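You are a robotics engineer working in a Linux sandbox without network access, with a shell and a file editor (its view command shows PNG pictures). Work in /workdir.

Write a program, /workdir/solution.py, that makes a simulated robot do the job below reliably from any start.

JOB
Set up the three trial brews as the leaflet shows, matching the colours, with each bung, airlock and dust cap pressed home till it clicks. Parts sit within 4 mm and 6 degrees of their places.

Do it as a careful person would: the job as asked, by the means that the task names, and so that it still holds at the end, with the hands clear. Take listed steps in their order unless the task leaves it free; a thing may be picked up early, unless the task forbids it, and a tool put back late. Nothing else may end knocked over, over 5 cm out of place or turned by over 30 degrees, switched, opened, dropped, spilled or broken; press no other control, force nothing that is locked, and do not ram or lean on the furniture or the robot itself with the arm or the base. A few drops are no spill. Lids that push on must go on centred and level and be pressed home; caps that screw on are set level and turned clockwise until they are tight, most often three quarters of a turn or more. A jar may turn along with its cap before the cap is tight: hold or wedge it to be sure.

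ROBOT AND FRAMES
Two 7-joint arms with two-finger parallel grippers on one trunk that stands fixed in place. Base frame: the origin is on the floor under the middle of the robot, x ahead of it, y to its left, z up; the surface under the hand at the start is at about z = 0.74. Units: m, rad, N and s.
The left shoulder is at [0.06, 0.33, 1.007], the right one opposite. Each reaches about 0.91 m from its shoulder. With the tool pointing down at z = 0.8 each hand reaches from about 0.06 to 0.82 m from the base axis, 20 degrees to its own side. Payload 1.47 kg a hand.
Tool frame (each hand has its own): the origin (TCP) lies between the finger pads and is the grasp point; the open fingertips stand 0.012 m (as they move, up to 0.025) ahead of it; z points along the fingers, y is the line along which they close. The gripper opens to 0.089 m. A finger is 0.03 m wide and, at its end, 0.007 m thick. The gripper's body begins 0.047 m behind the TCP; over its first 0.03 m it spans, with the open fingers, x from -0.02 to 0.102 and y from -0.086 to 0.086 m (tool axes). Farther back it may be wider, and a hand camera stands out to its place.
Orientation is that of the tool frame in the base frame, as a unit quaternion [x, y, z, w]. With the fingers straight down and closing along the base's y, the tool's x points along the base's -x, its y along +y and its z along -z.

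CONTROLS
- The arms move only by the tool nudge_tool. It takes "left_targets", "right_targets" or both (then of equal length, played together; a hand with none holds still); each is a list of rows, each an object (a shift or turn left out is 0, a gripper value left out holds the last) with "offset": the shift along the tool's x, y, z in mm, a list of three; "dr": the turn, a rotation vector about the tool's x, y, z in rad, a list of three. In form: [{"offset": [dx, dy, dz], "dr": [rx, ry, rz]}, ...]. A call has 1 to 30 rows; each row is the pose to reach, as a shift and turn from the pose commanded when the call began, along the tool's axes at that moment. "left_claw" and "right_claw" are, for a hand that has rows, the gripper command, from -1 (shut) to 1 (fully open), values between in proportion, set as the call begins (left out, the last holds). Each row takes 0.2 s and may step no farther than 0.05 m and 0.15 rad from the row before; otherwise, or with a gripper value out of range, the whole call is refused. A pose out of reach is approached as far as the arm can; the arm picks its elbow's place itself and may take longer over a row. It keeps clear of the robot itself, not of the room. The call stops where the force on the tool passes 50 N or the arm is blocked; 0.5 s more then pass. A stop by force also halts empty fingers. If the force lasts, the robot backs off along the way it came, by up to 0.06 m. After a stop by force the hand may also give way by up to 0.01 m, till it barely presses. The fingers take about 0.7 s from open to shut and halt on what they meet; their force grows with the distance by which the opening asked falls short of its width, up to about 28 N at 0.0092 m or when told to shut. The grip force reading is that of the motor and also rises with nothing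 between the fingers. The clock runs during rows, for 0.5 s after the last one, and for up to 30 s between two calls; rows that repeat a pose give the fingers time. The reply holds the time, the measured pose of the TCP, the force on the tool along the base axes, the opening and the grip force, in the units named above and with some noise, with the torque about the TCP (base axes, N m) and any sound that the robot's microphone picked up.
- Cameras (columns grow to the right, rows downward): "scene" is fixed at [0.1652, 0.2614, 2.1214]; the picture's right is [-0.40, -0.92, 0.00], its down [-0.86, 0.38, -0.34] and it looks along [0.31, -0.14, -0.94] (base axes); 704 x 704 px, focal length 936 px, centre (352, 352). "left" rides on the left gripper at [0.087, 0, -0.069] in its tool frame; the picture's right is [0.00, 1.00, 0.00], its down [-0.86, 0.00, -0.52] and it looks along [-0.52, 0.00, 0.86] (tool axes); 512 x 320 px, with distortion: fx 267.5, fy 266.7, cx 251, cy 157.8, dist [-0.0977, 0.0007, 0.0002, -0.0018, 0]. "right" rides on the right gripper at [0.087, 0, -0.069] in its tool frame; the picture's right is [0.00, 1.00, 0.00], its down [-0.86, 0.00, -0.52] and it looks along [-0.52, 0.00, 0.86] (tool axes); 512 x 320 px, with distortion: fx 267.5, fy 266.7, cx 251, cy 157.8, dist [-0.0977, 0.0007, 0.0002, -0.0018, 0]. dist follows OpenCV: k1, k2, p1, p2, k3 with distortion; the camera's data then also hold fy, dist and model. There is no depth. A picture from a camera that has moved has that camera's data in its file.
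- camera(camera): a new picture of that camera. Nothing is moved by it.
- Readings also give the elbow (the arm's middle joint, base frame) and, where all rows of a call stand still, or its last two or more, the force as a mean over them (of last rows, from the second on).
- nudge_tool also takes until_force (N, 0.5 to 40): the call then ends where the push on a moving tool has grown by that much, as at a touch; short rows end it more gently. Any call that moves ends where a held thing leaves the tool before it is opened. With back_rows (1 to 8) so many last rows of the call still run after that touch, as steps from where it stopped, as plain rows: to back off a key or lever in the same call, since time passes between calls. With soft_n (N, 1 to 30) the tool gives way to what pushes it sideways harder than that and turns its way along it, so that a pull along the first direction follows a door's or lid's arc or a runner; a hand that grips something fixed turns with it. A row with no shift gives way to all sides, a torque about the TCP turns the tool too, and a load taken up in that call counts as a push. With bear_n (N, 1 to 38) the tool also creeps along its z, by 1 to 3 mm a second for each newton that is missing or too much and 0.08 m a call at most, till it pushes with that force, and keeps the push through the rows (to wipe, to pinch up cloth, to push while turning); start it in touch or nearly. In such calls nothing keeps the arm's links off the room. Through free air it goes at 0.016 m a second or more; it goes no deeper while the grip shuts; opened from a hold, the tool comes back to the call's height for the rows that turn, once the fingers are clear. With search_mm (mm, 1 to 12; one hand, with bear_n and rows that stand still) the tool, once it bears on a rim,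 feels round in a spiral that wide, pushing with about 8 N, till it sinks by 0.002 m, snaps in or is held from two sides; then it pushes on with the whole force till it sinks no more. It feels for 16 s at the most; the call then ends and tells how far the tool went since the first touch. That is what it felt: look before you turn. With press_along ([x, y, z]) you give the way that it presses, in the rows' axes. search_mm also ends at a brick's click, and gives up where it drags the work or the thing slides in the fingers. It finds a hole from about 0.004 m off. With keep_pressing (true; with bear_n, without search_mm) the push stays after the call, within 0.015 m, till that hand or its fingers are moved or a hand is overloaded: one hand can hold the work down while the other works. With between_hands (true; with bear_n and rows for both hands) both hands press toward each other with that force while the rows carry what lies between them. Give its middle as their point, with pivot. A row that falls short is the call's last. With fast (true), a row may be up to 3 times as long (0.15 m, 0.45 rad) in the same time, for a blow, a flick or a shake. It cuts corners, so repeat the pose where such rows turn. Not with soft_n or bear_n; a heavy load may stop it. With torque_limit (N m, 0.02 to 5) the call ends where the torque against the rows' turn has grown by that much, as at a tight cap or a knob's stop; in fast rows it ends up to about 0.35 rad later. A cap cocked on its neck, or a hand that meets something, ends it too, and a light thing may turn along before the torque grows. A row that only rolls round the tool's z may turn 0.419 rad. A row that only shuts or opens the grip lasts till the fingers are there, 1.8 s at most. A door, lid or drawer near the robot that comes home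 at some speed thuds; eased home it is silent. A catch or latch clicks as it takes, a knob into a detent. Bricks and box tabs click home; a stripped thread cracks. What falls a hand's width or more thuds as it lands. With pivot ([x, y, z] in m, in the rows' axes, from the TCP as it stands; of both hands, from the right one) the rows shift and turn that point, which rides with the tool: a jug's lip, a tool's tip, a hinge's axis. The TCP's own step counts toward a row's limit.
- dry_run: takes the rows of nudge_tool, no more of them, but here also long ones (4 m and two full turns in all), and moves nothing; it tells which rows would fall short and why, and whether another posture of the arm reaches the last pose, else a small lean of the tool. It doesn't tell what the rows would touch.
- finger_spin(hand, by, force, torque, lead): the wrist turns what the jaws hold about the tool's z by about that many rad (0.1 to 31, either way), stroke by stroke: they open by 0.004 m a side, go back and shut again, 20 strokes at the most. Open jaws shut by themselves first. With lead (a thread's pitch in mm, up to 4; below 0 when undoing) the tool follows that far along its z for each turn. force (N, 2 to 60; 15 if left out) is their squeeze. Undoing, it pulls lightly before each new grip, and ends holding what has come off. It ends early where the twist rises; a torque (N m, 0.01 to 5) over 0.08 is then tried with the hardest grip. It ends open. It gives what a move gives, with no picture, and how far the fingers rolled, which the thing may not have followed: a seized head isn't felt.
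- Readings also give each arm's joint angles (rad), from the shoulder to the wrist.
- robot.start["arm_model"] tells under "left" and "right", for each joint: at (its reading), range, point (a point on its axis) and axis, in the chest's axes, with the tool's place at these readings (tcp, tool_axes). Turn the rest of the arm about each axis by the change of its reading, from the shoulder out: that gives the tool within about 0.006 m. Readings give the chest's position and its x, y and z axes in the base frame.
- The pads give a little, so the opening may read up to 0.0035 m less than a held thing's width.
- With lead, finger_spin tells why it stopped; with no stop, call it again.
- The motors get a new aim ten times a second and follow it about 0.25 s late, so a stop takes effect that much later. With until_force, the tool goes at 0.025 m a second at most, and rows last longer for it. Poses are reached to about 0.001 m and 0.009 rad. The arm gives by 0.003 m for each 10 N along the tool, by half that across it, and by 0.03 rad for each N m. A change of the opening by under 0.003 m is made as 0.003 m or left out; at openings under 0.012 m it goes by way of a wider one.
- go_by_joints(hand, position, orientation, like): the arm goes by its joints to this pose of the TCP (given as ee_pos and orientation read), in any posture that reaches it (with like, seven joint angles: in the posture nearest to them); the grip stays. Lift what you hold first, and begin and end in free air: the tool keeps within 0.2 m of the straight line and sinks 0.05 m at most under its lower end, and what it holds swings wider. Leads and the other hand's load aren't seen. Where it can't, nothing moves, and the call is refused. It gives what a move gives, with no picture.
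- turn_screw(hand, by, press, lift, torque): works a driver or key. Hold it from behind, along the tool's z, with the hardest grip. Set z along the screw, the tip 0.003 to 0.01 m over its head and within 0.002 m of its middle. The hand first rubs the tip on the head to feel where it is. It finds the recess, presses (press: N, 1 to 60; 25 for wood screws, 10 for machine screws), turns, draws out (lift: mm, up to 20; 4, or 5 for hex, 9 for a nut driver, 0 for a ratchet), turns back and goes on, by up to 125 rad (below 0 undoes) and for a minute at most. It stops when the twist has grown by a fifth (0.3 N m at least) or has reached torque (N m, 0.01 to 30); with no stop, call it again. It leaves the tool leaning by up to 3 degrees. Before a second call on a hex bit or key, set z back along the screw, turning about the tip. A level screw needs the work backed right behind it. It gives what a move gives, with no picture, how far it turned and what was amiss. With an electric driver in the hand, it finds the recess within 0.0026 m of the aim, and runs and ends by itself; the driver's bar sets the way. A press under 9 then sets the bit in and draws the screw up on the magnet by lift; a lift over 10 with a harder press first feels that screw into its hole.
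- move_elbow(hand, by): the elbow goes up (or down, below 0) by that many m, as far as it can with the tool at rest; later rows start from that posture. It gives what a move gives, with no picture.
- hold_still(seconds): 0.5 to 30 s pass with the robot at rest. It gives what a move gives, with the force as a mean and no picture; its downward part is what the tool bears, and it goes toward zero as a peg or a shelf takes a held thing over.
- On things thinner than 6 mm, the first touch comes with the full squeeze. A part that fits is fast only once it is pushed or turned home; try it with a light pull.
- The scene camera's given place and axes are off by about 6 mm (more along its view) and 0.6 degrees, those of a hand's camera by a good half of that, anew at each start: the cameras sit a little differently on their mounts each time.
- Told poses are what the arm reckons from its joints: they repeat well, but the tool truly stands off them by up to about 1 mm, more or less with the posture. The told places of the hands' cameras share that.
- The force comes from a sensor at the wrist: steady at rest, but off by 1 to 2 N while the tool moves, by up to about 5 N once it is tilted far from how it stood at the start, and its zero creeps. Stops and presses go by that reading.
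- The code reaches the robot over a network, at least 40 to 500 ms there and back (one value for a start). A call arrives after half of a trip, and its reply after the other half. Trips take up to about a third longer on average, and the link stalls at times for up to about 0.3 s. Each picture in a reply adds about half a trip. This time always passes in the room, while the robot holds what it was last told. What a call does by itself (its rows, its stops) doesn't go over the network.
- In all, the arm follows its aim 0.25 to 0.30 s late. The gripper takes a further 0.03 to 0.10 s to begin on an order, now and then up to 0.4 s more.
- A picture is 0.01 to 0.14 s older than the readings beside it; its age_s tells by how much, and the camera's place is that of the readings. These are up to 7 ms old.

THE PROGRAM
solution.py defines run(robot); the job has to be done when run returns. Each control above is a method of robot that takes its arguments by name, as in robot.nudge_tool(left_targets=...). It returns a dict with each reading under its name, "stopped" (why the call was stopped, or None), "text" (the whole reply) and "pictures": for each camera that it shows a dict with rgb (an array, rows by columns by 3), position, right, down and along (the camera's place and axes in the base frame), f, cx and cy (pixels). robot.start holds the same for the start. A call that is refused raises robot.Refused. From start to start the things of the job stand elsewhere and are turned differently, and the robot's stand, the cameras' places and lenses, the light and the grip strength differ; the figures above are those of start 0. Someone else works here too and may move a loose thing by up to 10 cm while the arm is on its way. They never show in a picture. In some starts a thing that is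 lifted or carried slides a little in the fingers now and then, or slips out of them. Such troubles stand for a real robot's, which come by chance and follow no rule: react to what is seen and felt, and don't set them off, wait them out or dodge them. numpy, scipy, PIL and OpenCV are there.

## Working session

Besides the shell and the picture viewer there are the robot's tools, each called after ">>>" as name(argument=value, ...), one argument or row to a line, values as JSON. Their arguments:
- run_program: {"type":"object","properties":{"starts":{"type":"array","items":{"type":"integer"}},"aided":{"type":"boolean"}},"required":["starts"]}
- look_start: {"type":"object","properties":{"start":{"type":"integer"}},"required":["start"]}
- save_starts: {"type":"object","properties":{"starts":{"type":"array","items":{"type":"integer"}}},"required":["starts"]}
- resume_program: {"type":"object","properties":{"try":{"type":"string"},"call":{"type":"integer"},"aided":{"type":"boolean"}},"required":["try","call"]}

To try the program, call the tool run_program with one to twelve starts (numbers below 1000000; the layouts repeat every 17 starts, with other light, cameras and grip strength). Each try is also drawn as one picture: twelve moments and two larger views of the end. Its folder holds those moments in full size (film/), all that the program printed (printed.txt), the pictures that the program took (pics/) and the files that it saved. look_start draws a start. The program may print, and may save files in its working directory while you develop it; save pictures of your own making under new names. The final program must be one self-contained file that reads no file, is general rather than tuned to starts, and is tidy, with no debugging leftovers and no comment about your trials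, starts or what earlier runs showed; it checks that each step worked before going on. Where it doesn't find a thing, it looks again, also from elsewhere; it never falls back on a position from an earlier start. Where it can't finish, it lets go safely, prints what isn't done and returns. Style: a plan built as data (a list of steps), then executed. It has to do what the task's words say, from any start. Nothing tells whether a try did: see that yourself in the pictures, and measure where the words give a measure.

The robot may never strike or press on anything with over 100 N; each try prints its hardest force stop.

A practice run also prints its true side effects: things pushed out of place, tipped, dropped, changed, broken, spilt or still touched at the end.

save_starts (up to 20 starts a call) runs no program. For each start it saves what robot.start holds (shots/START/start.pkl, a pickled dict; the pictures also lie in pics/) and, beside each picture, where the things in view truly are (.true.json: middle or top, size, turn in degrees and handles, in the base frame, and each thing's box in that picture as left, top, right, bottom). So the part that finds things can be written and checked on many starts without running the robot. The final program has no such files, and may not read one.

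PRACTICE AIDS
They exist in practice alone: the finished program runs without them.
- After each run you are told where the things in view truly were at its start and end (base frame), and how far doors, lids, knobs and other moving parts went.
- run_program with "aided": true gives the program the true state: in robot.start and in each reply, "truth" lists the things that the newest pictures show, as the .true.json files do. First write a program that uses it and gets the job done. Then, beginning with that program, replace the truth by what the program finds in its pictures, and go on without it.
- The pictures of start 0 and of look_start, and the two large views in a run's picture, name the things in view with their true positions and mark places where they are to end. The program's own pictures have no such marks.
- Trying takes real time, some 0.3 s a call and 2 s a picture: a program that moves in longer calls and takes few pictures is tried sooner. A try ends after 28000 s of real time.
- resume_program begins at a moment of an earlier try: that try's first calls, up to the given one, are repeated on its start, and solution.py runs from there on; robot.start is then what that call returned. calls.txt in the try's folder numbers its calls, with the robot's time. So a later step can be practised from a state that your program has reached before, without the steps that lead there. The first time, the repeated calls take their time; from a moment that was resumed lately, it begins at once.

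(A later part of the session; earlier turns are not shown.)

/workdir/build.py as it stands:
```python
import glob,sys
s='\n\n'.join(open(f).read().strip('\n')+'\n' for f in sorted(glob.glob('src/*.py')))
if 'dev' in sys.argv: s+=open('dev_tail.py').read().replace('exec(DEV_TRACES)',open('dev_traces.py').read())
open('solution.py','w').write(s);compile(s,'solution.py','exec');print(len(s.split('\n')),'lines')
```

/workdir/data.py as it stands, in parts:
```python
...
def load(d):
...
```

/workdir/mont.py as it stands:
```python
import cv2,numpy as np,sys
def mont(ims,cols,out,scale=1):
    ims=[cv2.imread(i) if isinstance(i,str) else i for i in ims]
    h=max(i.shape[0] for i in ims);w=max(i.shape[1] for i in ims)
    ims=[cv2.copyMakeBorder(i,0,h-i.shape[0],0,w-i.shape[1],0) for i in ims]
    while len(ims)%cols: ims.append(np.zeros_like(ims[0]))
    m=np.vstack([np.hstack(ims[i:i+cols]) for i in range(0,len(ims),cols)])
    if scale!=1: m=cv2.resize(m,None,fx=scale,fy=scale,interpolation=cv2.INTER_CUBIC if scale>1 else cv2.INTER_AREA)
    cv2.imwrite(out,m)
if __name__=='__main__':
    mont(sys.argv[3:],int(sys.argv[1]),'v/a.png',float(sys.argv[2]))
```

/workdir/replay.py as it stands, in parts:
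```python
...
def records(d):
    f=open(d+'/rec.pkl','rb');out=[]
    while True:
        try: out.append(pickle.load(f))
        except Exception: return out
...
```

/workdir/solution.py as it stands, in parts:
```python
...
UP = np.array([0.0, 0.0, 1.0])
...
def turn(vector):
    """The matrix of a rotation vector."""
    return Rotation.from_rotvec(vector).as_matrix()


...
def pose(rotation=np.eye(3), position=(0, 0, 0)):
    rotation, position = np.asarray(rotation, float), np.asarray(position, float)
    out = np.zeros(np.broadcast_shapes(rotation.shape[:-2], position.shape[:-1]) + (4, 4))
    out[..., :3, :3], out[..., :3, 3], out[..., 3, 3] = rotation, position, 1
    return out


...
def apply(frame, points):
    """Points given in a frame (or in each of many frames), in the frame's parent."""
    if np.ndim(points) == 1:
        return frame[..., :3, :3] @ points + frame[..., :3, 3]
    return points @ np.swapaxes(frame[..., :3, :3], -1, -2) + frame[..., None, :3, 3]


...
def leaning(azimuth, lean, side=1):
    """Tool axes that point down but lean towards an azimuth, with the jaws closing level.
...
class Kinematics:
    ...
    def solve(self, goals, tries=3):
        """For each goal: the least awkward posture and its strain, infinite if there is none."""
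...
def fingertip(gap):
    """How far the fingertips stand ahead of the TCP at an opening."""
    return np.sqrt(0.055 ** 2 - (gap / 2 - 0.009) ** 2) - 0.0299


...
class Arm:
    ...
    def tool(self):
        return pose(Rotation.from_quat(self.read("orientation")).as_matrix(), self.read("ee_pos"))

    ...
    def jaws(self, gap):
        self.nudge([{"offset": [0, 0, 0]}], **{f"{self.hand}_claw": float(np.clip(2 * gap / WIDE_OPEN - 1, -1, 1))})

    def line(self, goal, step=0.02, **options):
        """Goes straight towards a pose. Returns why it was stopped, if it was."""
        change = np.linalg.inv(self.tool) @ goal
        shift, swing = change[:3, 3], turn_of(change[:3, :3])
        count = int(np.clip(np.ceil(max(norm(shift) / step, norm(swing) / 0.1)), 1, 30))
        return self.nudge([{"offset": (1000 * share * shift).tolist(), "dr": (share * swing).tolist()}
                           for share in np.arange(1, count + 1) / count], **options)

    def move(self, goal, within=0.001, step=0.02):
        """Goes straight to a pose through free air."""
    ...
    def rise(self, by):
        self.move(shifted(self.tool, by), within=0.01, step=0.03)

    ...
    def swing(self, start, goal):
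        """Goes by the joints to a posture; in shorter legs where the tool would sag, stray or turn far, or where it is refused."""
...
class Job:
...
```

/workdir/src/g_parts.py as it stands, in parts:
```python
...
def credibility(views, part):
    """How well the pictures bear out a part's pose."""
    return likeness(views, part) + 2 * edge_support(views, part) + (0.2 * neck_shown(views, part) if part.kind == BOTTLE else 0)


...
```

```bash
cd /workdir && awk '$1>=70 && $1<=200' runs/020_start15/log.txt | cut -c1-200; echo ...; awk '$1>=560 && $1<=1200' runs/020_start15/log.txt | grep -v "= probe" | cut -c1-200
```

```text
  73   126  = probe 26.2 off [0.2, -0.3] F [0.4, -0.4, -2.6]
  75   128 place yellow bottle
  84   139  = prepare yellow bottle at [0.526, 0.181, 0.818] lean 0.0 az 0 | ERR [-0.5, 0.3, 0.5] tilt 0 cred 1.49  -0.7 l fam(0.116, 0, 1) c0.1(h0.0) lean0 az0 op48
  93   150  ! stopped in row 3 (left hand): the held thing left the tool; the commanded pose is now the measured one 
  93   150  TROUBLE in take : the yellow bottle slipped out of the fingers
  93   150 recover 
  93   150 survey 
 131   203 = survey missing [] cam [[0.0, 1.4, -5.2, -0.7, -3.4, -5.7], [-0.9, 0.4, 1.6, 1.4, -2.3, -6.4]]
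 131   203 place yellow bottle
 140   238  = prepare yellow bottle at [0.523, 0.183, 0.818] lean 0.0 az 0 | ERR [-0.7, 0.2, 0.5] tilt 0 cred 1.38  -0.8 l fam(0.116, 15, 1) c0.1(h0.0) lean15 az0 op48
 153   253  = look_past yellow bottle at [0.522, 0.183, 0.893] lean 0.3 az 35 | ERR [-1.4, 0.0, 0.5] tilt 0 in hand [-15.8, 0.0, 67.6] [ 0.258  0.    -0.966] gap 0.0317
 153   253  = take gap 0.0317 in hand [-15.8, 0.0, 67.6] [ 0.258  0.    -0.966]
 153   253  = replan l fam() c0.1(h0.0) lean15 az-15 op49
 157   258  = look_past yellow bottle at [0.524, -0.034, 0.896] lean 0.1 az -38 | ERR [-1.7, -0.3, 0.4] tilt 0 in hand [-16.1, 0.0, 67.5] [ 0.261  0.    -0.965] gap 0.0317
 161   262  = look_past yellow bottle at [0.532, 0.15, 0.896] lean 0.1 az -25 | ERR [-1.7, -0.4, 0.3] tilt 0 in hand [-16.1, 0.1, 67.5] [ 0.261  0.    -0.965] gap 0.0317
 167   270  = probe -1.8 off [-0.3, -0.1] F [-0.4, -0.1, -4.2]
 172   274  = probe -1.2 off [-0.5, -0.4] F [0.4, -0.4, -4.3]
 175   279  = probe 20.0 off [0.2, 0.1] F [1.1, -1.1, -2.7]
 177   281 place blue bottle
 186   294  = prepare blue bottle at [0.475, 0.3, 0.818] lean 0.0 az 0 | ERR [-1.6, 0.4, 0.5] tilt 0 cred 1.16  -0.7 l fam(0.116, 0, 1) c0.1(h0.0) lean0 az0 op48
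 198   308  = look_past blue bottle at [0.474, 0.3, 0.892] lean 0.2 az -23 | ERR [-1.3, 0.2, 1.2] tilt 0 in hand [-0.4, -0.0, 66.5] [ 0.001 -0.    -1.   ] gap 0.0304
 198   308  = take gap 0.0304 in hand [-0.4, -0.0, 66.5] [ 0.001 -0.    -1.   ]
 198   308  = replan l fam() c0.1(h0.0) lean0 az45 op47
...
 579   771  = replan r fam() c0.2(h0.0) lean54 az-0 op46
 583   775  = look_past blue airlock at [0.5, -0.003, 0.925] lean 0.3 az -56 | ERR [6.4, 2.1, 1.6] tilt 7 in hand [1.2, 0.4, 26.9] [-0.808 -0.    -0.59 ] gap 0.0295
 587   779  = look_past blue airlock at [0.501, 0.147, 0.924] lean 0.2 az -11 | ERR [5.6, 2.2, 1.3] tilt 7 in hand [1.2, 0.3, 26.9] [-0.807 -0.    -0.59 ] gap 0.0295
 587   779  = fit_brew blue bottle at [0.501, 0.056, 0.823] lean 0.1 az 69 | ERR [2.4, 1.6, 1.6] tilt 0 cred 1.51
 655   851  = replan r fam() c0.3(h0.0) lean54 az15 op46
 659   854  = look_past blue airlock at [0.488, 0.114, 0.925] lean 0.2 az -2 | ERR [5.3, 4.2, 1.6] tilt 7 in hand [1.1, 0.4, 26.8] [-0.807 -0.    -0.591] gap 0.0292
 663   860  = look_past blue airlock at [0.519, -0.001, 0.924] lean 0.2 az -160 | ERR [5.3, 4.0, 1.2] tilt 7 in hand [1.1, 0.4, 26.8] [-0.807 -0.    -0.591] gap 0.0292
 663   860  = fit_brew blue bottle at [0.501, 0.056, 0.823] lean 0.3 az 15 | ERR [1.5, 2.2, 1.8] tilt 0 cred 1.47
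 729   930  TROUBLE in insert : the blue airlock would not go in
 729   930 recover 
 729   930  set_aside 
 729   930   = replan r fam() c0.7(h0.0) lean36 az30 op46
 734   943 place blue airlock
 747   959  = prepare blue airlock at [0.355, 0.287, 0.756] lean 89.6 az -151 | ERR [-0.9, 0.8, 0.7] tilt 90 cred 1.34  0.5 r fam(0.024, 60, -1) c1.3(h0.9) lean30 az29 op46
 760   975  = look_past blue airlock at [0.356, 0.287, 0.831] lean 89.6 az -151 | ERR [0.2, 0.8, 0.7] tilt 90 in hand [13.0, -0.1, 27.1] [-0.866  0.    -0.5  ] gap 0.0301
 760   975  = take gap 0.0301 in hand [13.0, -0.1, 27.1] [-0.866  0.    -0.5  ]
 760   975  = replan r fam() c0.3(h0.0) lean60 az135 op47
 765   982  = look_past blue airlock at [0.457, 0.015, 0.924] lean 0.1 az 85 | ERR [-0.9, 0.7, 1.2] tilt 1 in hand [13.0, -0.1, 27.1] [-0.866 -0.    -0.5  ] gap 0.0301
 769   985  = look_past blue airlock at [0.506, 0.007, 0.924] lean 0.1 az 80 | ERR [-0.8, 1.3, 1.0] tilt 1 in hand [13.0, -0.1, 27.1] [-0.866 -0.    -0.5  ] gap 0.0301
 769   985  = fit_brew blue bottle at [0.497, 0.057, 0.822] lean 0.7 az 123 | ERR [-1.7, 3.1, 1.1] tilt 0 cred 1.48
 797  1015  = replan r fam() c0.1(h0.0) lean60 az135 op47
 801  1019  = look_past blue airlock at [0.457, 0.014, 0.925] lean 0.2 az -124 | ERR [-0.6, 1.4, 1.1] tilt 1 in hand [13.1, -0.1, 27.1] [-0.866  0.    -0.499] gap 0.0295
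 805  1023  = look_past blue airlock at [0.507, 0.008, 0.925] lean 0.2 az -119 | ERR [-1.0, 1.1, 1.4] tilt 1 in hand [13.0, -0.1, 27.1] [-0.866 -0.    -0.5  ] gap 0.0295
 805  1023  = fit_brew blue bottle at [0.497, 0.057, 0.822] lean 0.5 az 112 | ERR [-1.9, 3.2, 1.2] tilt 0 cred 1.44
 867  1088  !  snap
 868  1089  = push off [1.7, -3.1, -0.3] F [2.1, 2.1, 6.4] clicked True
 870  1092 place red airlock
 881  1103  = prepare red airlock at [0.687, -0.101, 0.756] lean 88.6 az -3 | ERR [-0.7, 0.6, 1.6] tilt 90 cred 1.17  1.5 r fam(0.024, 90, -1) c2.0(h0.8) lean1 az-3 op46
 895  1119  = look_past red airlock at [0.687, -0.099, 0.831] lean 91.2 az -3 | ERR [-0.9, 2.0, 1.8] tilt 90 in hand [8.4, 0.2, 13.5] [-0.999  0.     0.039] gap 0.0295
 895  1119  = take gap 0.0295 in hand [8.4, 0.2, 13.5] [-0.999  0.     0.039]
 895  1119  = replan r fam() c0.7(h0.0) lean92 az90 op46
 900  1129  = look_past red airlock at [0.708, -0.009, 0.928] lean 7.5 az -90 | ERR [-0.2, 4.6, 3.6] tilt 5 in hand [6.2, 0.3, 11.3] [-0.996 -0.    -0.092] gap 0.0295
 904  1133  = look_past red airlock at [0.618, -0.01, 0.928] lean 7.6 az -90 | ERR [-1.0, 4.1, 3.6] tilt 5 in hand [6.1, 0.3, 11.2] [-0.996 -0.    -0.094] gap 0.0295
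 904  1133  = fit_brew red bottle at [0.677, 0.032, 0.823] lean 0.5 az 75 | ERR [-0.9, 0.9, 2.2] tilt 0 cred 1.15
 929  1159  !  snap
 930  1160  = push off [1.2, 3.1, 0.5] F [-1.1, 2.5, 8.7] clicked True
 932  1163 place yellow airlock
 942  1175  = prepare yellow airlock at [0.463, -0.258, 0.765] lean 89.5 az -115 | ERR [0.1, 2.3, 1.4] tilt 90 cred 1.35  0.4 r fam(0.024, 75, 1) c0.7(h0.5) lean14 az65 op46
 953  1188  = look_past yellow airlock at [0.463, -0.255, 0.84] lean 90.3 az -115 | ERR [0.3, 2.5, 0.5] tilt 90 in hand [-9.1, 0.3, 21.3] [ 0.969  0.    -0.248] gap 0.0301
 953  1188  = take gap 0.0301 in hand [-9.1, 0.3, 21.3] [ 0.969  0.    -0.248]
 953  1188  = replan r fam() c0.8(h0.0) lean76 az90 op47
 954  1192  ! stopped (right hand): the held thing left the tool; the commanded pose is now the measured one thud
 954  1192  TROUBLE in travel : the yellow airlock slipped out of the fingers
 954  1192 recover 
 954  1192 survey 
 998  1260 = survey missing [] cam [[0.0, 1.4, -5.2, -0.7, -3.4, -5.7], [-0.9, 0.4, 1.6, 1.4, -2.3, -6.4]]
 998  1260 place yellow airlock
1009  1279  = prepare yellow airlock at [0.435, -0.041, 0.755] lean 89.0 az 88 | ERR [-1.8, 0.4, -0.1] tilt 90 cred 1.26  0.7 l fam(0.024, 90, -1) c1.3(h0.8) lean1 az88 op46
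1010  1281  TROUBLE in travel : there is no clear way for the arm
1010  1281 recover 
1010  1281 place yellow airlock
1019  1291  = prepare yellow airlock at [0.435, -0.041, 0.755] lean 90.2 az 89 | ERR [-1.6, 0.1, -0.1] tilt 90 cred 1.23  0.6 l fam(0.024, 90, -1) c1.2(h0.8) lean0 az-91 op46
1030  1303  = look_past yellow airlock at [0.435, -0.041, 0.83] lean 90.4 az 89 | ERR [-1.3, 0.3, 0.1] tilt 90 in hand [7.2, 0.4, 13.6] [-1.    -0.     0.007] gap 0.0295
1030  1303  = take gap 0.0295 in hand [7.2, 0.4, 13.6] [-1.    -0.     0.007]
1030  1303  = replan l fam() c0.4(h0.0) lean90 az-105 op46
1030  1303  TROUBLE in travel : there is no clear way for the arm
1030  1303  TROUBLE in travel : there is no clear way for the arm
1030  1303  TROUBLE in travel : there is no clear way for the arm
1030  1303  TROUBLE in travel : there is no clear way for the arm
1030  1303  TROUBLE in travel : there is no clear way for the arm
1030  1303  TROUBLE in travel : there is no clear way for the arm
1030  1303  TROUBLE in travel : there is no clear way for the arm
1030  1303  TROUBLE in travel : there is no clear way for the arm
1030  1303  TROUBLE in travel : there is no clear way for the arm
1030  1303  TROUBLE in travel : there is no clear way for the arm
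1030  1303  TROUBLE in travel : there is no clear way for the arm
1030  1303  TROUBLE in travel : there is no clear way for the arm
1030  1303  TROUBLE in travel : there is no clear way for the arm
1030  1303  TROUBLE in travel : there is no clear way for the arm
1030  1303  TROUBLE in travel : there is no clear way for the arm
1030  1303  TROUBLE in travel : there is no clear way for the arm
1030  1303  TROUBLE in travel : there is no clear way for the arm
1030  1303  TROUBLE in travel : there is no clear way for the arm
1030  1303  TROUBLE in travel : there is no clear way for the arm
1030  1303  TROUBLE in travel : there is no clear way for the arm
1030  1303  TROUBLE in travel : there is no clear way for the arm
1030  1303  TROUBLE in travel : there is no clear way for the arm
1030  1303  TROUBLE in travel : there is no clear way for the arm
1030  1303  TROUBLE in travel : there is no clear way for the arm
1030  1303  TROUBLE in travel : there is no clear way for the arm
1030  1303  TROUBLE in travel : there is no clear way for the arm
1030  1303  TROUBLE in travel : there is no clear way for the arm
1030  1303  TROUBLE in travel : there is no clear way for the arm
1030  1303  TROUBLE in travel : there is no clear way for the arm
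1030  1303  TROUBLE in travel : there is no clear way for the arm
1030  1303  TROUBLE in travel : there is no clear way for the arm
1030  1303  TROUBLE in travel : there is no clear way for the arm
1030  1303  TROUBLE in travel : there is no clear way for the arm
1030  1303  TROUBLE in travel : there is no clear way for the arm
1030  1303  TROUBLE in travel : there is no clear way for the arm
1030  1303  TROUBLE in travel : there is no clear way for the arm
1030  1303  TROUBLE in travel : there is no clear way for the arm
1030  1303  TROUBLE in travel : there is no clear way for the arm
1034  1312  = look_past yellow airlock at [0.54, -0.051, 0.962] lean 115.5 az -180 | ERR [-1.0, -1.0, 0.1] tilt 115 in hand [7.3, 0.5, 13.6] [-1.    -0.     0.006] gap 0.0295
1038  1316  = look_past yellow airlock at [0.652, 0.118, 0.968] lean 70.3 az -60 | ERR [-0.9, 0.2, -0.5] tilt 70 in hand [7.3, 0.5, 13.7] [-1.     0.     0.006] gap 0.0295
1038  1316  = fit_brew yellow bottle at [0.586, 0.041, 0.821] lean 0.4 az -99 | ERR [-1.3, 0.2, 0.5] tilt 0 cred 1.42
1047  1328  !  snap
1048  1329  = push off [1.5, 0.3, -0.1] F [2.0, 0.0, 6.5] clicked True
1050  1332 place yellow dust cap
1060  1346  = prepare yellow dust cap at [0.488, -0.408, 0.755] lean 27.4 az -93 | ERR [0.0, 1.1, 0.9] tilt 27 cred 1.55  0.1 r fam(0.0, 15, 1) c0.9(h0.6) lean12 az87 op52
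1072  1362  = look_past yellow dust cap at [0.487, -0.408, 0.829] lean 42.1 az -93 | ERR [-0.2, 1.1, -0.5] tilt 27 in hand [11.5, 0.1, 21.7] [ 0.494 -0.    -0.869] gap 0.036
1072  1362  = take gap 0.0360 in hand [11.5, 0.1, 21.7] [ 0.494 -0.    -0.869]
1072  1362  = replan r fam() c0.1(h0.0) lean30 az30 op53
1075  1366  = look_past yellow dust cap at [0.581, -0.029, 0.96] lean 0.1 az 84 | ERR [1.4, 1.7, 0.5] tilt 15 in hand [11.5, 0.1, 21.6] [ 0.493  0.    -0.87 ] gap 0.0356
1079  1370  = look_past yellow dust cap at [0.541, 0.121, 0.959] lean 0.3 az -141 | ERR [1.4, 1.6, 0.3] tilt 15 in hand [11.5, 0.1, 21.7] [ 0.493 -0.    -0.87 ] gap 0.0356
1079  1370  = fit_brew yellow bottle at [0.588, 0.042, 0.821] lean 0.3 az -118 | ERR [0.6, 1.5, 0.4] tilt 0 cred 1.08
1097  1389  !  snap
1098  1390  = push off [0.6, 0.9, -1.5] F [-0.5, 1.0, 3.9] clicked True
1100  1392 place red dust cap
1110  1406  = prepare red dust cap at [0.535, -0.312, 0.756] lean 0.0 az 0 | ERR [-0.2, 1.6, 0.5] tilt 0 cred 1.65  0.5 r fam(0.0, 30, 1) c1.3(h1.0) lean30 az-90 op52
1119  1419  ! stopped in row 3 (right hand): the held thing left the tool; the commanded pose is now the measured one 
1119  1419  TROUBLE in take : the red dust cap slipped out of the fingers
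1119  1419 recover 
1119  1419 survey 
1157  1472 = survey missing [] cam [[0.0, 1.4, -5.2, -0.7, -3.4, -5.7], [-0.9, 0.4, 1.6, 1.4, -2.3, -6.4]]
1157  1472 place red dust cap
1170  1493  = prepare red dust cap at [0.534, -0.315, 0.756] lean 0.0 az 0 | ERR [-1.0, 0.2, 0.5] tilt 0 cred 1.55  0.7 l fam(0.0, 30, 1) c1.5(h1.0) lean30 az-45 op52
1181  1507  = look_past red dust cap at [0.532, -0.313, 0.824] lean 8.6 az -48 | ERR [-3.3, 2.5, -6.9] tilt 0 in hand [-17.3, 0.4, 26.8] [ 0.622  0.    -0.783] gap 0.0364
1181  1507  = take gap 0.0364 in hand [-17.3, 0.4, 26.8] [ 0.622  0.    -0.783]
1181  1507  = replan l fam() c0.1(h0.0) lean38 az-15 op53
1184  1511  = look_past red dust cap at [0.614, -0.047, 0.96] lean 0.3 az -59 | ERR [-3.5, -0.2, -7.5] tilt 8 in hand [-17.3, 0.4, 26.8] [ 0.622 -0.    -0.783] gap 0.0364
1188  1515  = look_past red dust cap at [0.661, 0.126, 0.959] lean 0.2 az 88 | ERR [-3.5, 0.4, -6.8] tilt 9 in hand [-17.3, 0.4, 26.8] [ 0.622 -0.    -0.783] gap 0.0364
1188  1515  = fit_brew red bottle at [0.676, 0.031, 0.821] lean 0.1 az -15 | ERR [-1.7, 0.4, 0.5] tilt 0 cred 0.96
1195  1524  = replan l fam() c0.0(h0.0) lean38 az-15 op53
1198  1528  = look_past red dust cap at [0.607, 0.081, 0.994] lean 0.2 az -59 | ERR [-3.1, -0.2, -6.6] tilt 7 in hand [-17.2, 0.4, 26.8] [ 0.622  0.    -0.783] gap 0.0364
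```

```bash
cd /workdir && ls runs/020_start13/pics/*.png | awk -F/ '{split($NF,a,"_"); if (a[1]>=362 && a[1]<=402) print $0}' | tr '\n' ' '; python3 mont.py 3 1.2 $(ls runs/020_start13/pics/*.png | awk -F/ '{split($NF,a,"_"); if (a[1]>=362 && a[1]<=402) print $0}' | head -6)
```

```text
runs/020_start13/pics/366_right.png runs/020_start13/pics/369_right.png runs/020_start13/pics/372_right.png runs/020_start13/pics/378_right.png runs/020_start13/pics/384_right.png runs/020_start13/pics/388_right.png runs/020_start13/pics/392_right.png 
```

View /workdir/v/a.png

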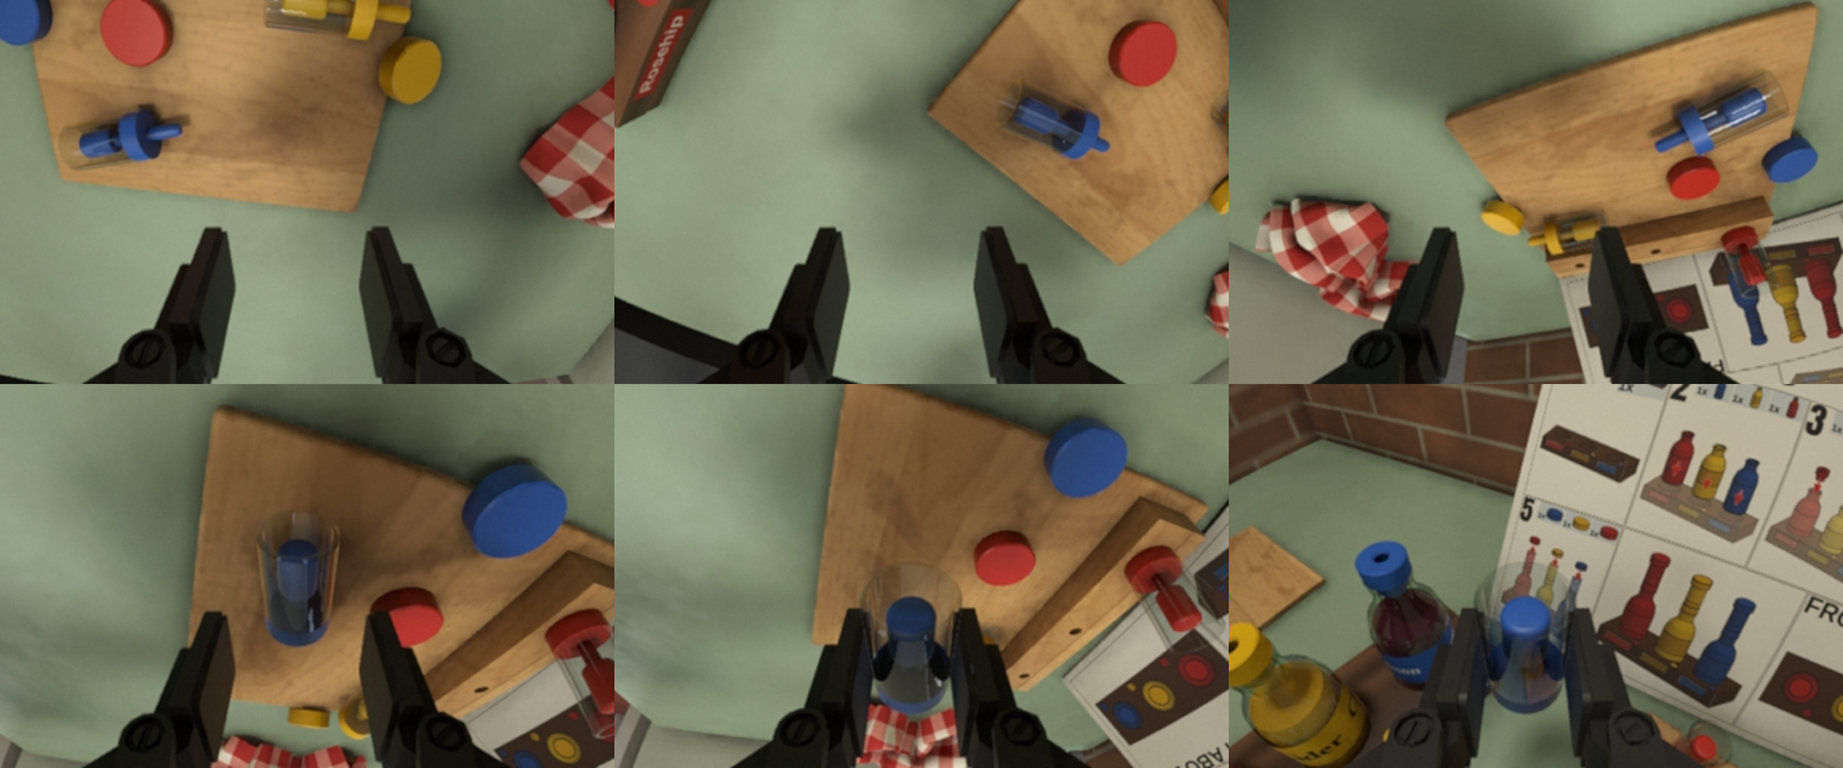

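```bash
cd /workdir && cat > pv.py <<'EOF'
# python3 pv.py run n0 n1 cols scale : montage of the pictures taken in my calls n0..n1
import sys,glob,pickle,cv2
from mont import mont
d='runs/'+sys.argv[1];n0,n1=int(sys.argv[2]),int(sys.argv[3])
files=sorted(glob.glob(d+'/pics/*.png'),key=lambda f:int(f.split('/')[-1].split('_')[0]))[3:]
f=open(d+'/rec.pkl','rb');pickle.load(f);n=0;ims=[]
while True:
    try: nm,k,r=pickle.load(f)
    except Exception: break
    if isinstance(r,str): continue
    n+=1
    for h in r['pictures']:
        fn=files.pop(0)
        if n0<=n<=n1:
            im=cv2.imread(fn);cv2.putText(im,str(n),(5,20),0,0.6,(255,255,255),2);ims.append(im);print(n,fn)
mont(ims,int(sys.argv[4]),'v/a.png',float(sys.argv[5]))
EOF
python3 pv.py 020_start13 362 384 2 1.6
```

```text
366 runs/020_start13/pics/407_right.png
370 runs/020_start13/pics/411_right.png
373 runs/020_start13/pics/414_right.png
380 runs/020_start13/pics/422_right.png
```

View /workdir/v/a.png

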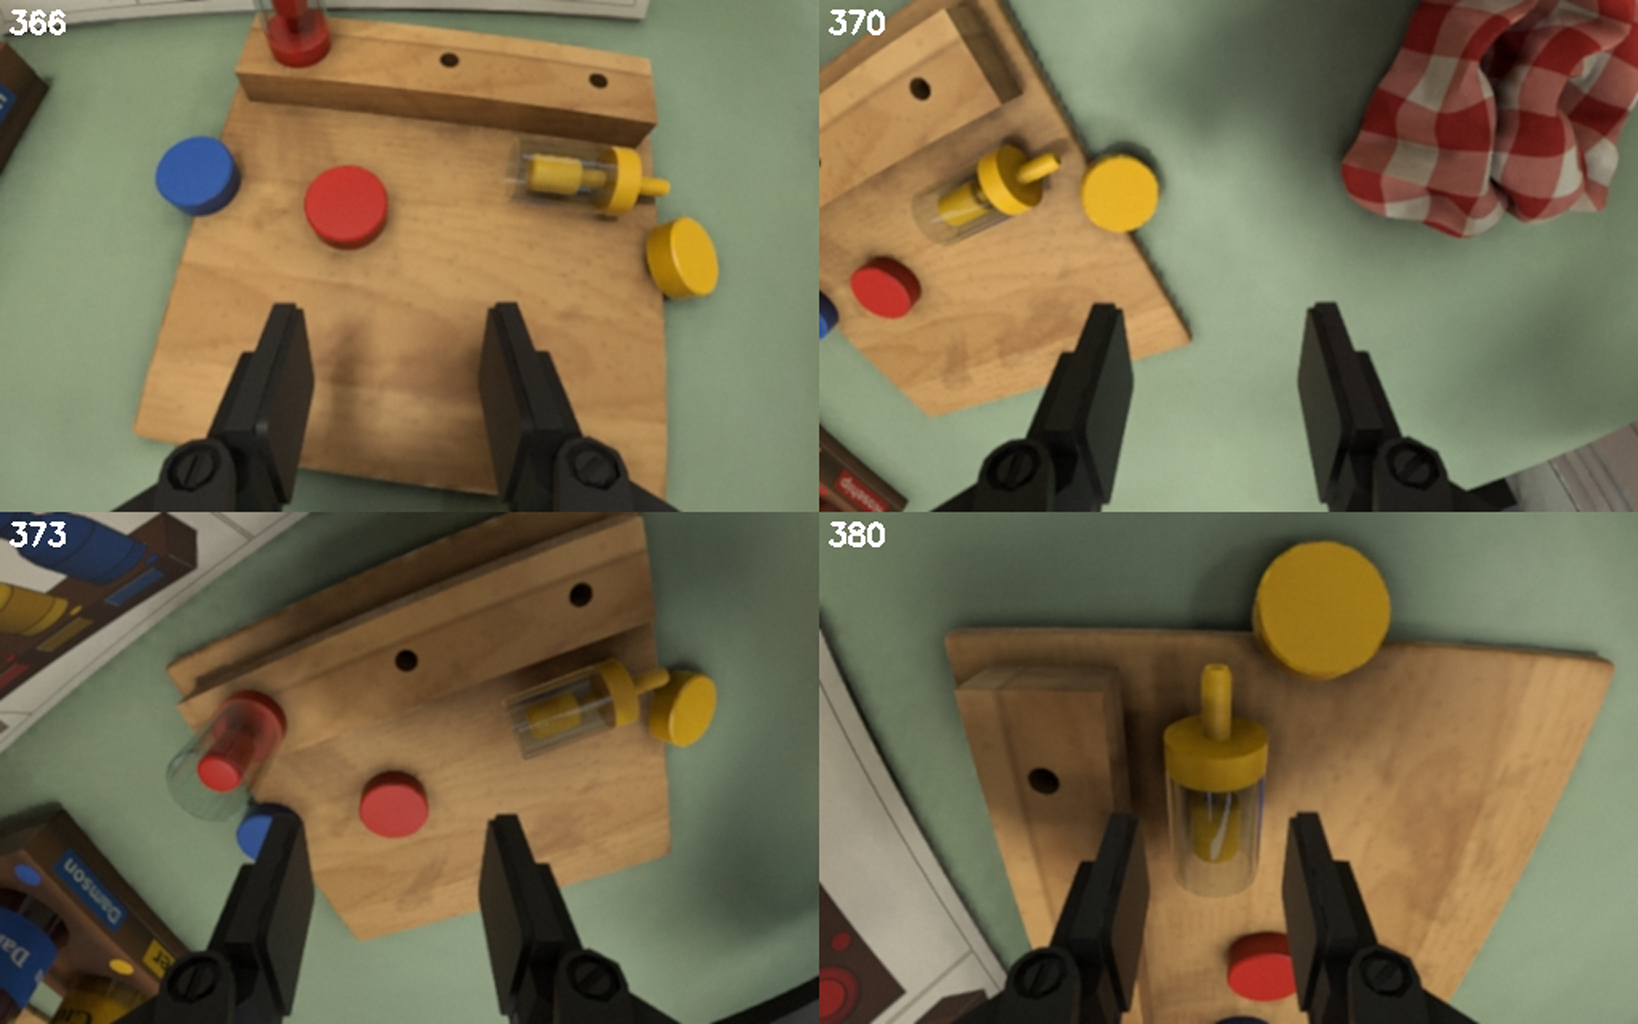

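```bash
cd /workdir && grep -h "until_force': 4" runs/020_start13/calls.log | grep stopped | cut -c1-130 | tail -8; cp solution.py /tmp/sol_keep.py; cat > exp3_tail.py <<'EOF'

def run(robot):
    job=Job(robot);arm=job.arms[1]
    c,yaw=np.array([0.657,-0.21,0.0]),np.radians(-98)
    B=pose(turn(yaw*UP),c)
    arm.jaws(0.038)
    axes=leaning(yaw,0.0,1)
    def at(y,z): return pose(axes,apply(B,np.array([0.0,y,z])))
    q,s=arm.kinematics.solve(at(0.03,0.9)[None]);arm.swing(arm.posture,q[0])
    for y in (0.034,0.032,0.031,0.030,0.029,0.028,0.027,0.026,0.025,0.024,0.023,0.022,0.020):
        arm.move(at(y,0.802),within=0.0005)
        st=arm.line(at(y,0.7765),step=0.002,until_force=2)
        p=apply(np.linalg.inv(B),arm.tool[:3,3])
        print(y,'y %.1f tip z %.1f'%(1000*p[1],1000*(p[2]-fingertip(arm.gap))),arm.gap,arm.force,bool(st))
        arm.move(at(y,0.802),within=0.003)
EOF
python3 build.py && cat exp3_tail.py >> solution.py
```

```text
382 521.2 nudge_tool right 3 [-0.6, -0.1, 27.8] {'until_force': 4} -> [0.6737, -0.2718, 0.7894] F[0.1, -0.1, 0.9] M[0.02, 0.05, -0
400 542.1 nudge_tool right 3 [0.9, 0.3, 28.0] {'until_force': 4} -> [0.675, -0.2712, 0.789] F[0.2, -0.2, 0.6] M[0.04, 0.03, 0.0] g
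461 614.2 nudge_tool right 3 [-0.7, 0.5, 27.8] {'until_force': 4} -> [0.6741, -0.2714, 0.7893] F[0.2, -0.2, 0.8] M[0.02, 0.07, 0.0
479 635.2 nudge_tool right 3 [0.7, -0.3, 28.3] {'until_force': 4} -> [0.6738, -0.2716, 0.7896] F[0.1, -0.4, 0.6] M[0.06, 0.05, 0.0
497 657.4 nudge_tool right 3 [0.5, 0.1, 28.2] {'until_force': 4} -> [0.6743, -0.271, 0.7891] F[0.7, -0.2, 0.4] M[0.06, 0.09, 0.0] 
518 680.5 nudge_tool right 3 [0.5, -0.4, 28.3] {'until_force': 4} -> [0.6737, -0.2721, 0.7893] F[0.3, -0.3, 0.8] M[0.03, 0.05, -0.
536 701.4 nudge_tool right 3 [0.4, -0.2, 28.0] {'until_force': 4} -> [0.6739, -0.2717, 0.7893] F[0.5, -0.2, 0.6] M[0.04, 0.09, 0.0
557 724.6 nudge_tool right 3 [0.4, -0.5, 27.3] {'until_force': 4} -> [0.6744, -0.2714, 0.7895] F[0.9, -0.3, 1.0] M[0.06, 0.05, 0.0
2075 lines
```

>>> run_program(
  starts=[13],
  aided=true,
)

```text
start 13: the program ran to its end; ended at 76 s after 60 calls; force stops 0; side effects: none; picture: runs/021_start13/film.png
truly, at the start (base frame, m): bottle holder middle [0.625, 0.091, 0.76], turned -12.0 degrees; trial bottle middle [0.698, 0.479, 0.817], turned -67.0 degrees; trial bottle middle [0.552, 0.201, 0.788], turned 170.0 degrees; trial bottle middle [0.7, 0.349, 0.817], turned 32.0 degrees; bored bung middle [0.573, -0.271, 0.764], turned -98.0 degrees; airlock middle [0.741, -0.149, 0.788], turned -98.0 degrees; dust cap middle [0.661, -0.173, 0.756], turned -121.0 degrees; bored bung middle [0.6, -0.099, 0.764], turned -155.0 degrees; airlock middle [0.668, -0.281, 0.765], turned -59.0 degrees; dust cap middle [0.638, -0.326, 0.753], turned -21.0 degrees; bored bung middle [0.638, -0.234, 0.764], turned -9.0 degrees; airlock middle [0.598, -0.155, 0.765], turned -41.0 degrees; dust cap middle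 [0.678, -0.102, 0.756], turned 30.0 degrees; airlock board middle [0.657, -0.21, 0.756], turned -98.0 degrees
truly, at the end (base frame, m): bottle holder middle [0.625, 0.091, 0.76], turned -12.0 degrees; trial bottle middle [0.698, 0.479, 0.817], turned -67.0 degrees; trial bottle middle [0.552, 0.201, 0.788], turned 170.0 degrees; trial bottle middle [0.7, 0.349, 0.817], turned 32.0 degrees; bored bung middle [0.573, -0.271, 0.764], turned -98.0 degrees; airlock middle [0.741, -0.149, 0.788], turned -98.0 degrees; dust cap middle [0.661, -0.173, 0.756], turned -121.0 degrees; bored bung middle [0.6, -0.099, 0.764], turned -155.0 degrees; airlock middle [0.672, -0.281, 0.764], turned -7.0 degrees; dust cap middle [0.638, -0.326, 0.753], turned -21.0 degrees; bored bung middle [0.638, -0.234, 0.764], turned -9.0 degrees; airlock middle [0.601, -0.155, 0.764], turned 9.0 degrees; dust cap middle [0.678, -0.102, 0.756], turned 30.0 degrees; airlock board middle [0.657, -0.21, 0.756], turned -98.0 degrees; trial brew leaflet middle [0.895, -0.139, 0.873], turned -90.0 degrees; gingham napkin middle [0.626, -0.518, 0.761], its own corners [[0.591, -0.467, 0.74], [0.537, -0.539, 0.74], [0.736, -0.616, 0.74], [0.697, -0.449, 0.74]], 32% lying open
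0.034 y 34.3 tip z 773.1 0.0382 [-0.2  0.1  0.6] True
0.032 y 31.7 tip z 773.0 0.0382 [-0.2  0.1  0.4] True
0.031 y 31.1 tip z 773.0 0.0382 [-0.5  0.   0.6] True
0.03 y 30.5 tip z 772.8 0.0382 [ 0.1 -0.2  0.4] True
0.029 y 28.5 tip z 765.4 0.0382 [-0.4  0.   0.1] True
0.028 y 27.9 tip z 765.3 0.0382 [-0.2 -0.1  0.8] True
0.027 y 27.2 tip z 765.2 0.0382 [-0.1  0.   0.3] True
0.026 y 26.4 tip z 765.1 0.0382 [-0.2 -0.2  0.6] True
0.025 y 24.5 tip z 765.2 0.0382 [0.1 0.2 0.5] True
0.024 y 24.4 tip z 765.1 0.0382 [-0.3 -0.1  0.7] True
0.023 y 23.0 tip z 765.5 0.0382 [-0.1  0.   1. ] True
0.022 y 21.8 tip z 751.8 0.0382 [ 0.2 -0.1  0. ] False
0.02 y 19.8 tip z 751.3 0.0382 [0.2 0.1 0.3] False
```

```bash
cd /workdir && cat > exp3_tail.py <<'EOF'

def run(robot):
    job=Job(robot);arm=job.arms[1]
    c,yaw=np.array([0.625,0.091,0.0]),np.radians(-12)
    B=pose(turn(yaw*UP),c)
    arm.jaws(0.038)
    for az,ys in ((yaw,(0.023,0.025,0.027,0.031,0.033,0.035,0.038,0.042,0.046,0.05)),(yaw+np.pi/2,(0.012,0.014,0.016,0.018,0.020,0.023))):
        axes=leaning(az,0.0,1)
        def at(y,z): return pose(axes,apply(B,np.array([-0.1,-0.05-y,z])))
        q,s=arm.kinematics.solve(at(0.03,0.92)[None]);arm.swing(arm.posture,q[0])
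        for y in ys:
            arm.move(at(y,0.81),within=0.0005)
            st=arm.line(at(y,0.7665),step=0.003,until_force=2)
            p=apply(np.linalg.inv(B),arm.tool[:3,3])
            print('off %.1f depth %.1f'%(-1000*p[1]-50,780-1000*(p[2]-fingertip(arm.gap))),bool(st))
            arm.move(at(y,0.81),within=0.003)
        arm.rise(0.1*UP)
EOF
python3 build.py && cat exp3_tail.py >> solution.py
```

```text
2075 lines
```

>>> run_program(
  starts=[13],
  aided=true,
)

```text
start 13: the program ran to its end; ended at 105 s after 73 calls; force stops 0; side effects: none; picture: runs/022_start13/film.png
truly, at the start (base frame, m): bottle holder middle [0.625, 0.091, 0.76], turned -12.0 degrees; trial bottle middle [0.698, 0.479, 0.817], turned -67.0 degrees; trial bottle middle [0.552, 0.201, 0.788], turned 170.0 degrees; trial bottle middle [0.7, 0.349, 0.817], turned 32.0 degrees; bored bung middle [0.573, -0.271, 0.764], turned -98.0 degrees; airlock middle [0.741, -0.149, 0.788], turned -98.0 degrees; dust cap middle [0.661, -0.173, 0.756], turned -121.0 degrees; bored bung middle [0.6, -0.099, 0.764], turned -155.0 degrees; airlock middle [0.668, -0.281, 0.765], turned -59.0 degrees; dust cap middle [0.638, -0.326, 0.753], turned -21.0 degrees; bored bung middle [0.638, -0.234, 0.764], turned -9.0 degrees; airlock middle [0.598, -0.155, 0.765], turned -41.0 degrees; dust cap middle [0.678, -0.102, 0.756], turned 30.0 degrees; airlock board middle [0.657, -0.21, 0.756], turned -98.0 degrees
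truly, at the end (base frame, m): bottle holder middle [0.625, 0.09, 0.76], turned -12.0 degrees; trial bottle middle [0.698, 0.479, 0.817], turned -67.0 degrees; trial bottle middle [0.555, 0.205, 0.784], turned 171.0 degrees; trial bottle middle [0.7, 0.349, 0.817], turned 32.0 degrees; bored bung middle [0.573, -0.271, 0.764], turned -98.0 degrees; airlock middle [0.741, -0.149, 0.788], turned -98.0 degrees; dust cap middle [0.661, -0.173, 0.756], turned -121.0 degrees; bored bung middle [0.6, -0.099, 0.764], turned -155.0 degrees; airlock middle [0.668, -0.281, 0.765], turned -59.0 degrees; dust cap middle [0.638, -0.326, 0.753], turned -21.0 degrees; bored bung middle [0.638, -0.234, 0.764], turned -9.0 degrees; airlock middle [0.598, -0.155, 0.765], turned -41.0 degrees; dust cap middle [0.678, -0.102, 0.756], turned 30.0 degrees; airlock board middle [0.657, -0.21, 0.756], turned -98.0 degrees; bottle board middle [0.645, 0.394, 0.745], turned -93.0 degrees; trial brew leaflet middle [0.895, -0.139, 0.873], turned -90.0 degrees
off 23.4 depth -0.7 True
off 24.5 depth -1.0 True
off 26.9 depth 1.1 True
off 30.3 depth 7.1 True
off 32.5 depth 6.7 True
off 35.3 depth 37.5 False
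off 38.4 depth 37.5 False
off 41.6 depth 37.7 False
off 45.7 depth 37.8 False
off 49.7 depth 37.9 False
off 12.5 depth -0.9 True
off 13.8 depth -1.1 True
off 16.5 depth 37.8 False
off 18.1 depth 37.7 False
off 20.2 depth 38.3 False
off 22.7 depth 37.4 False
```

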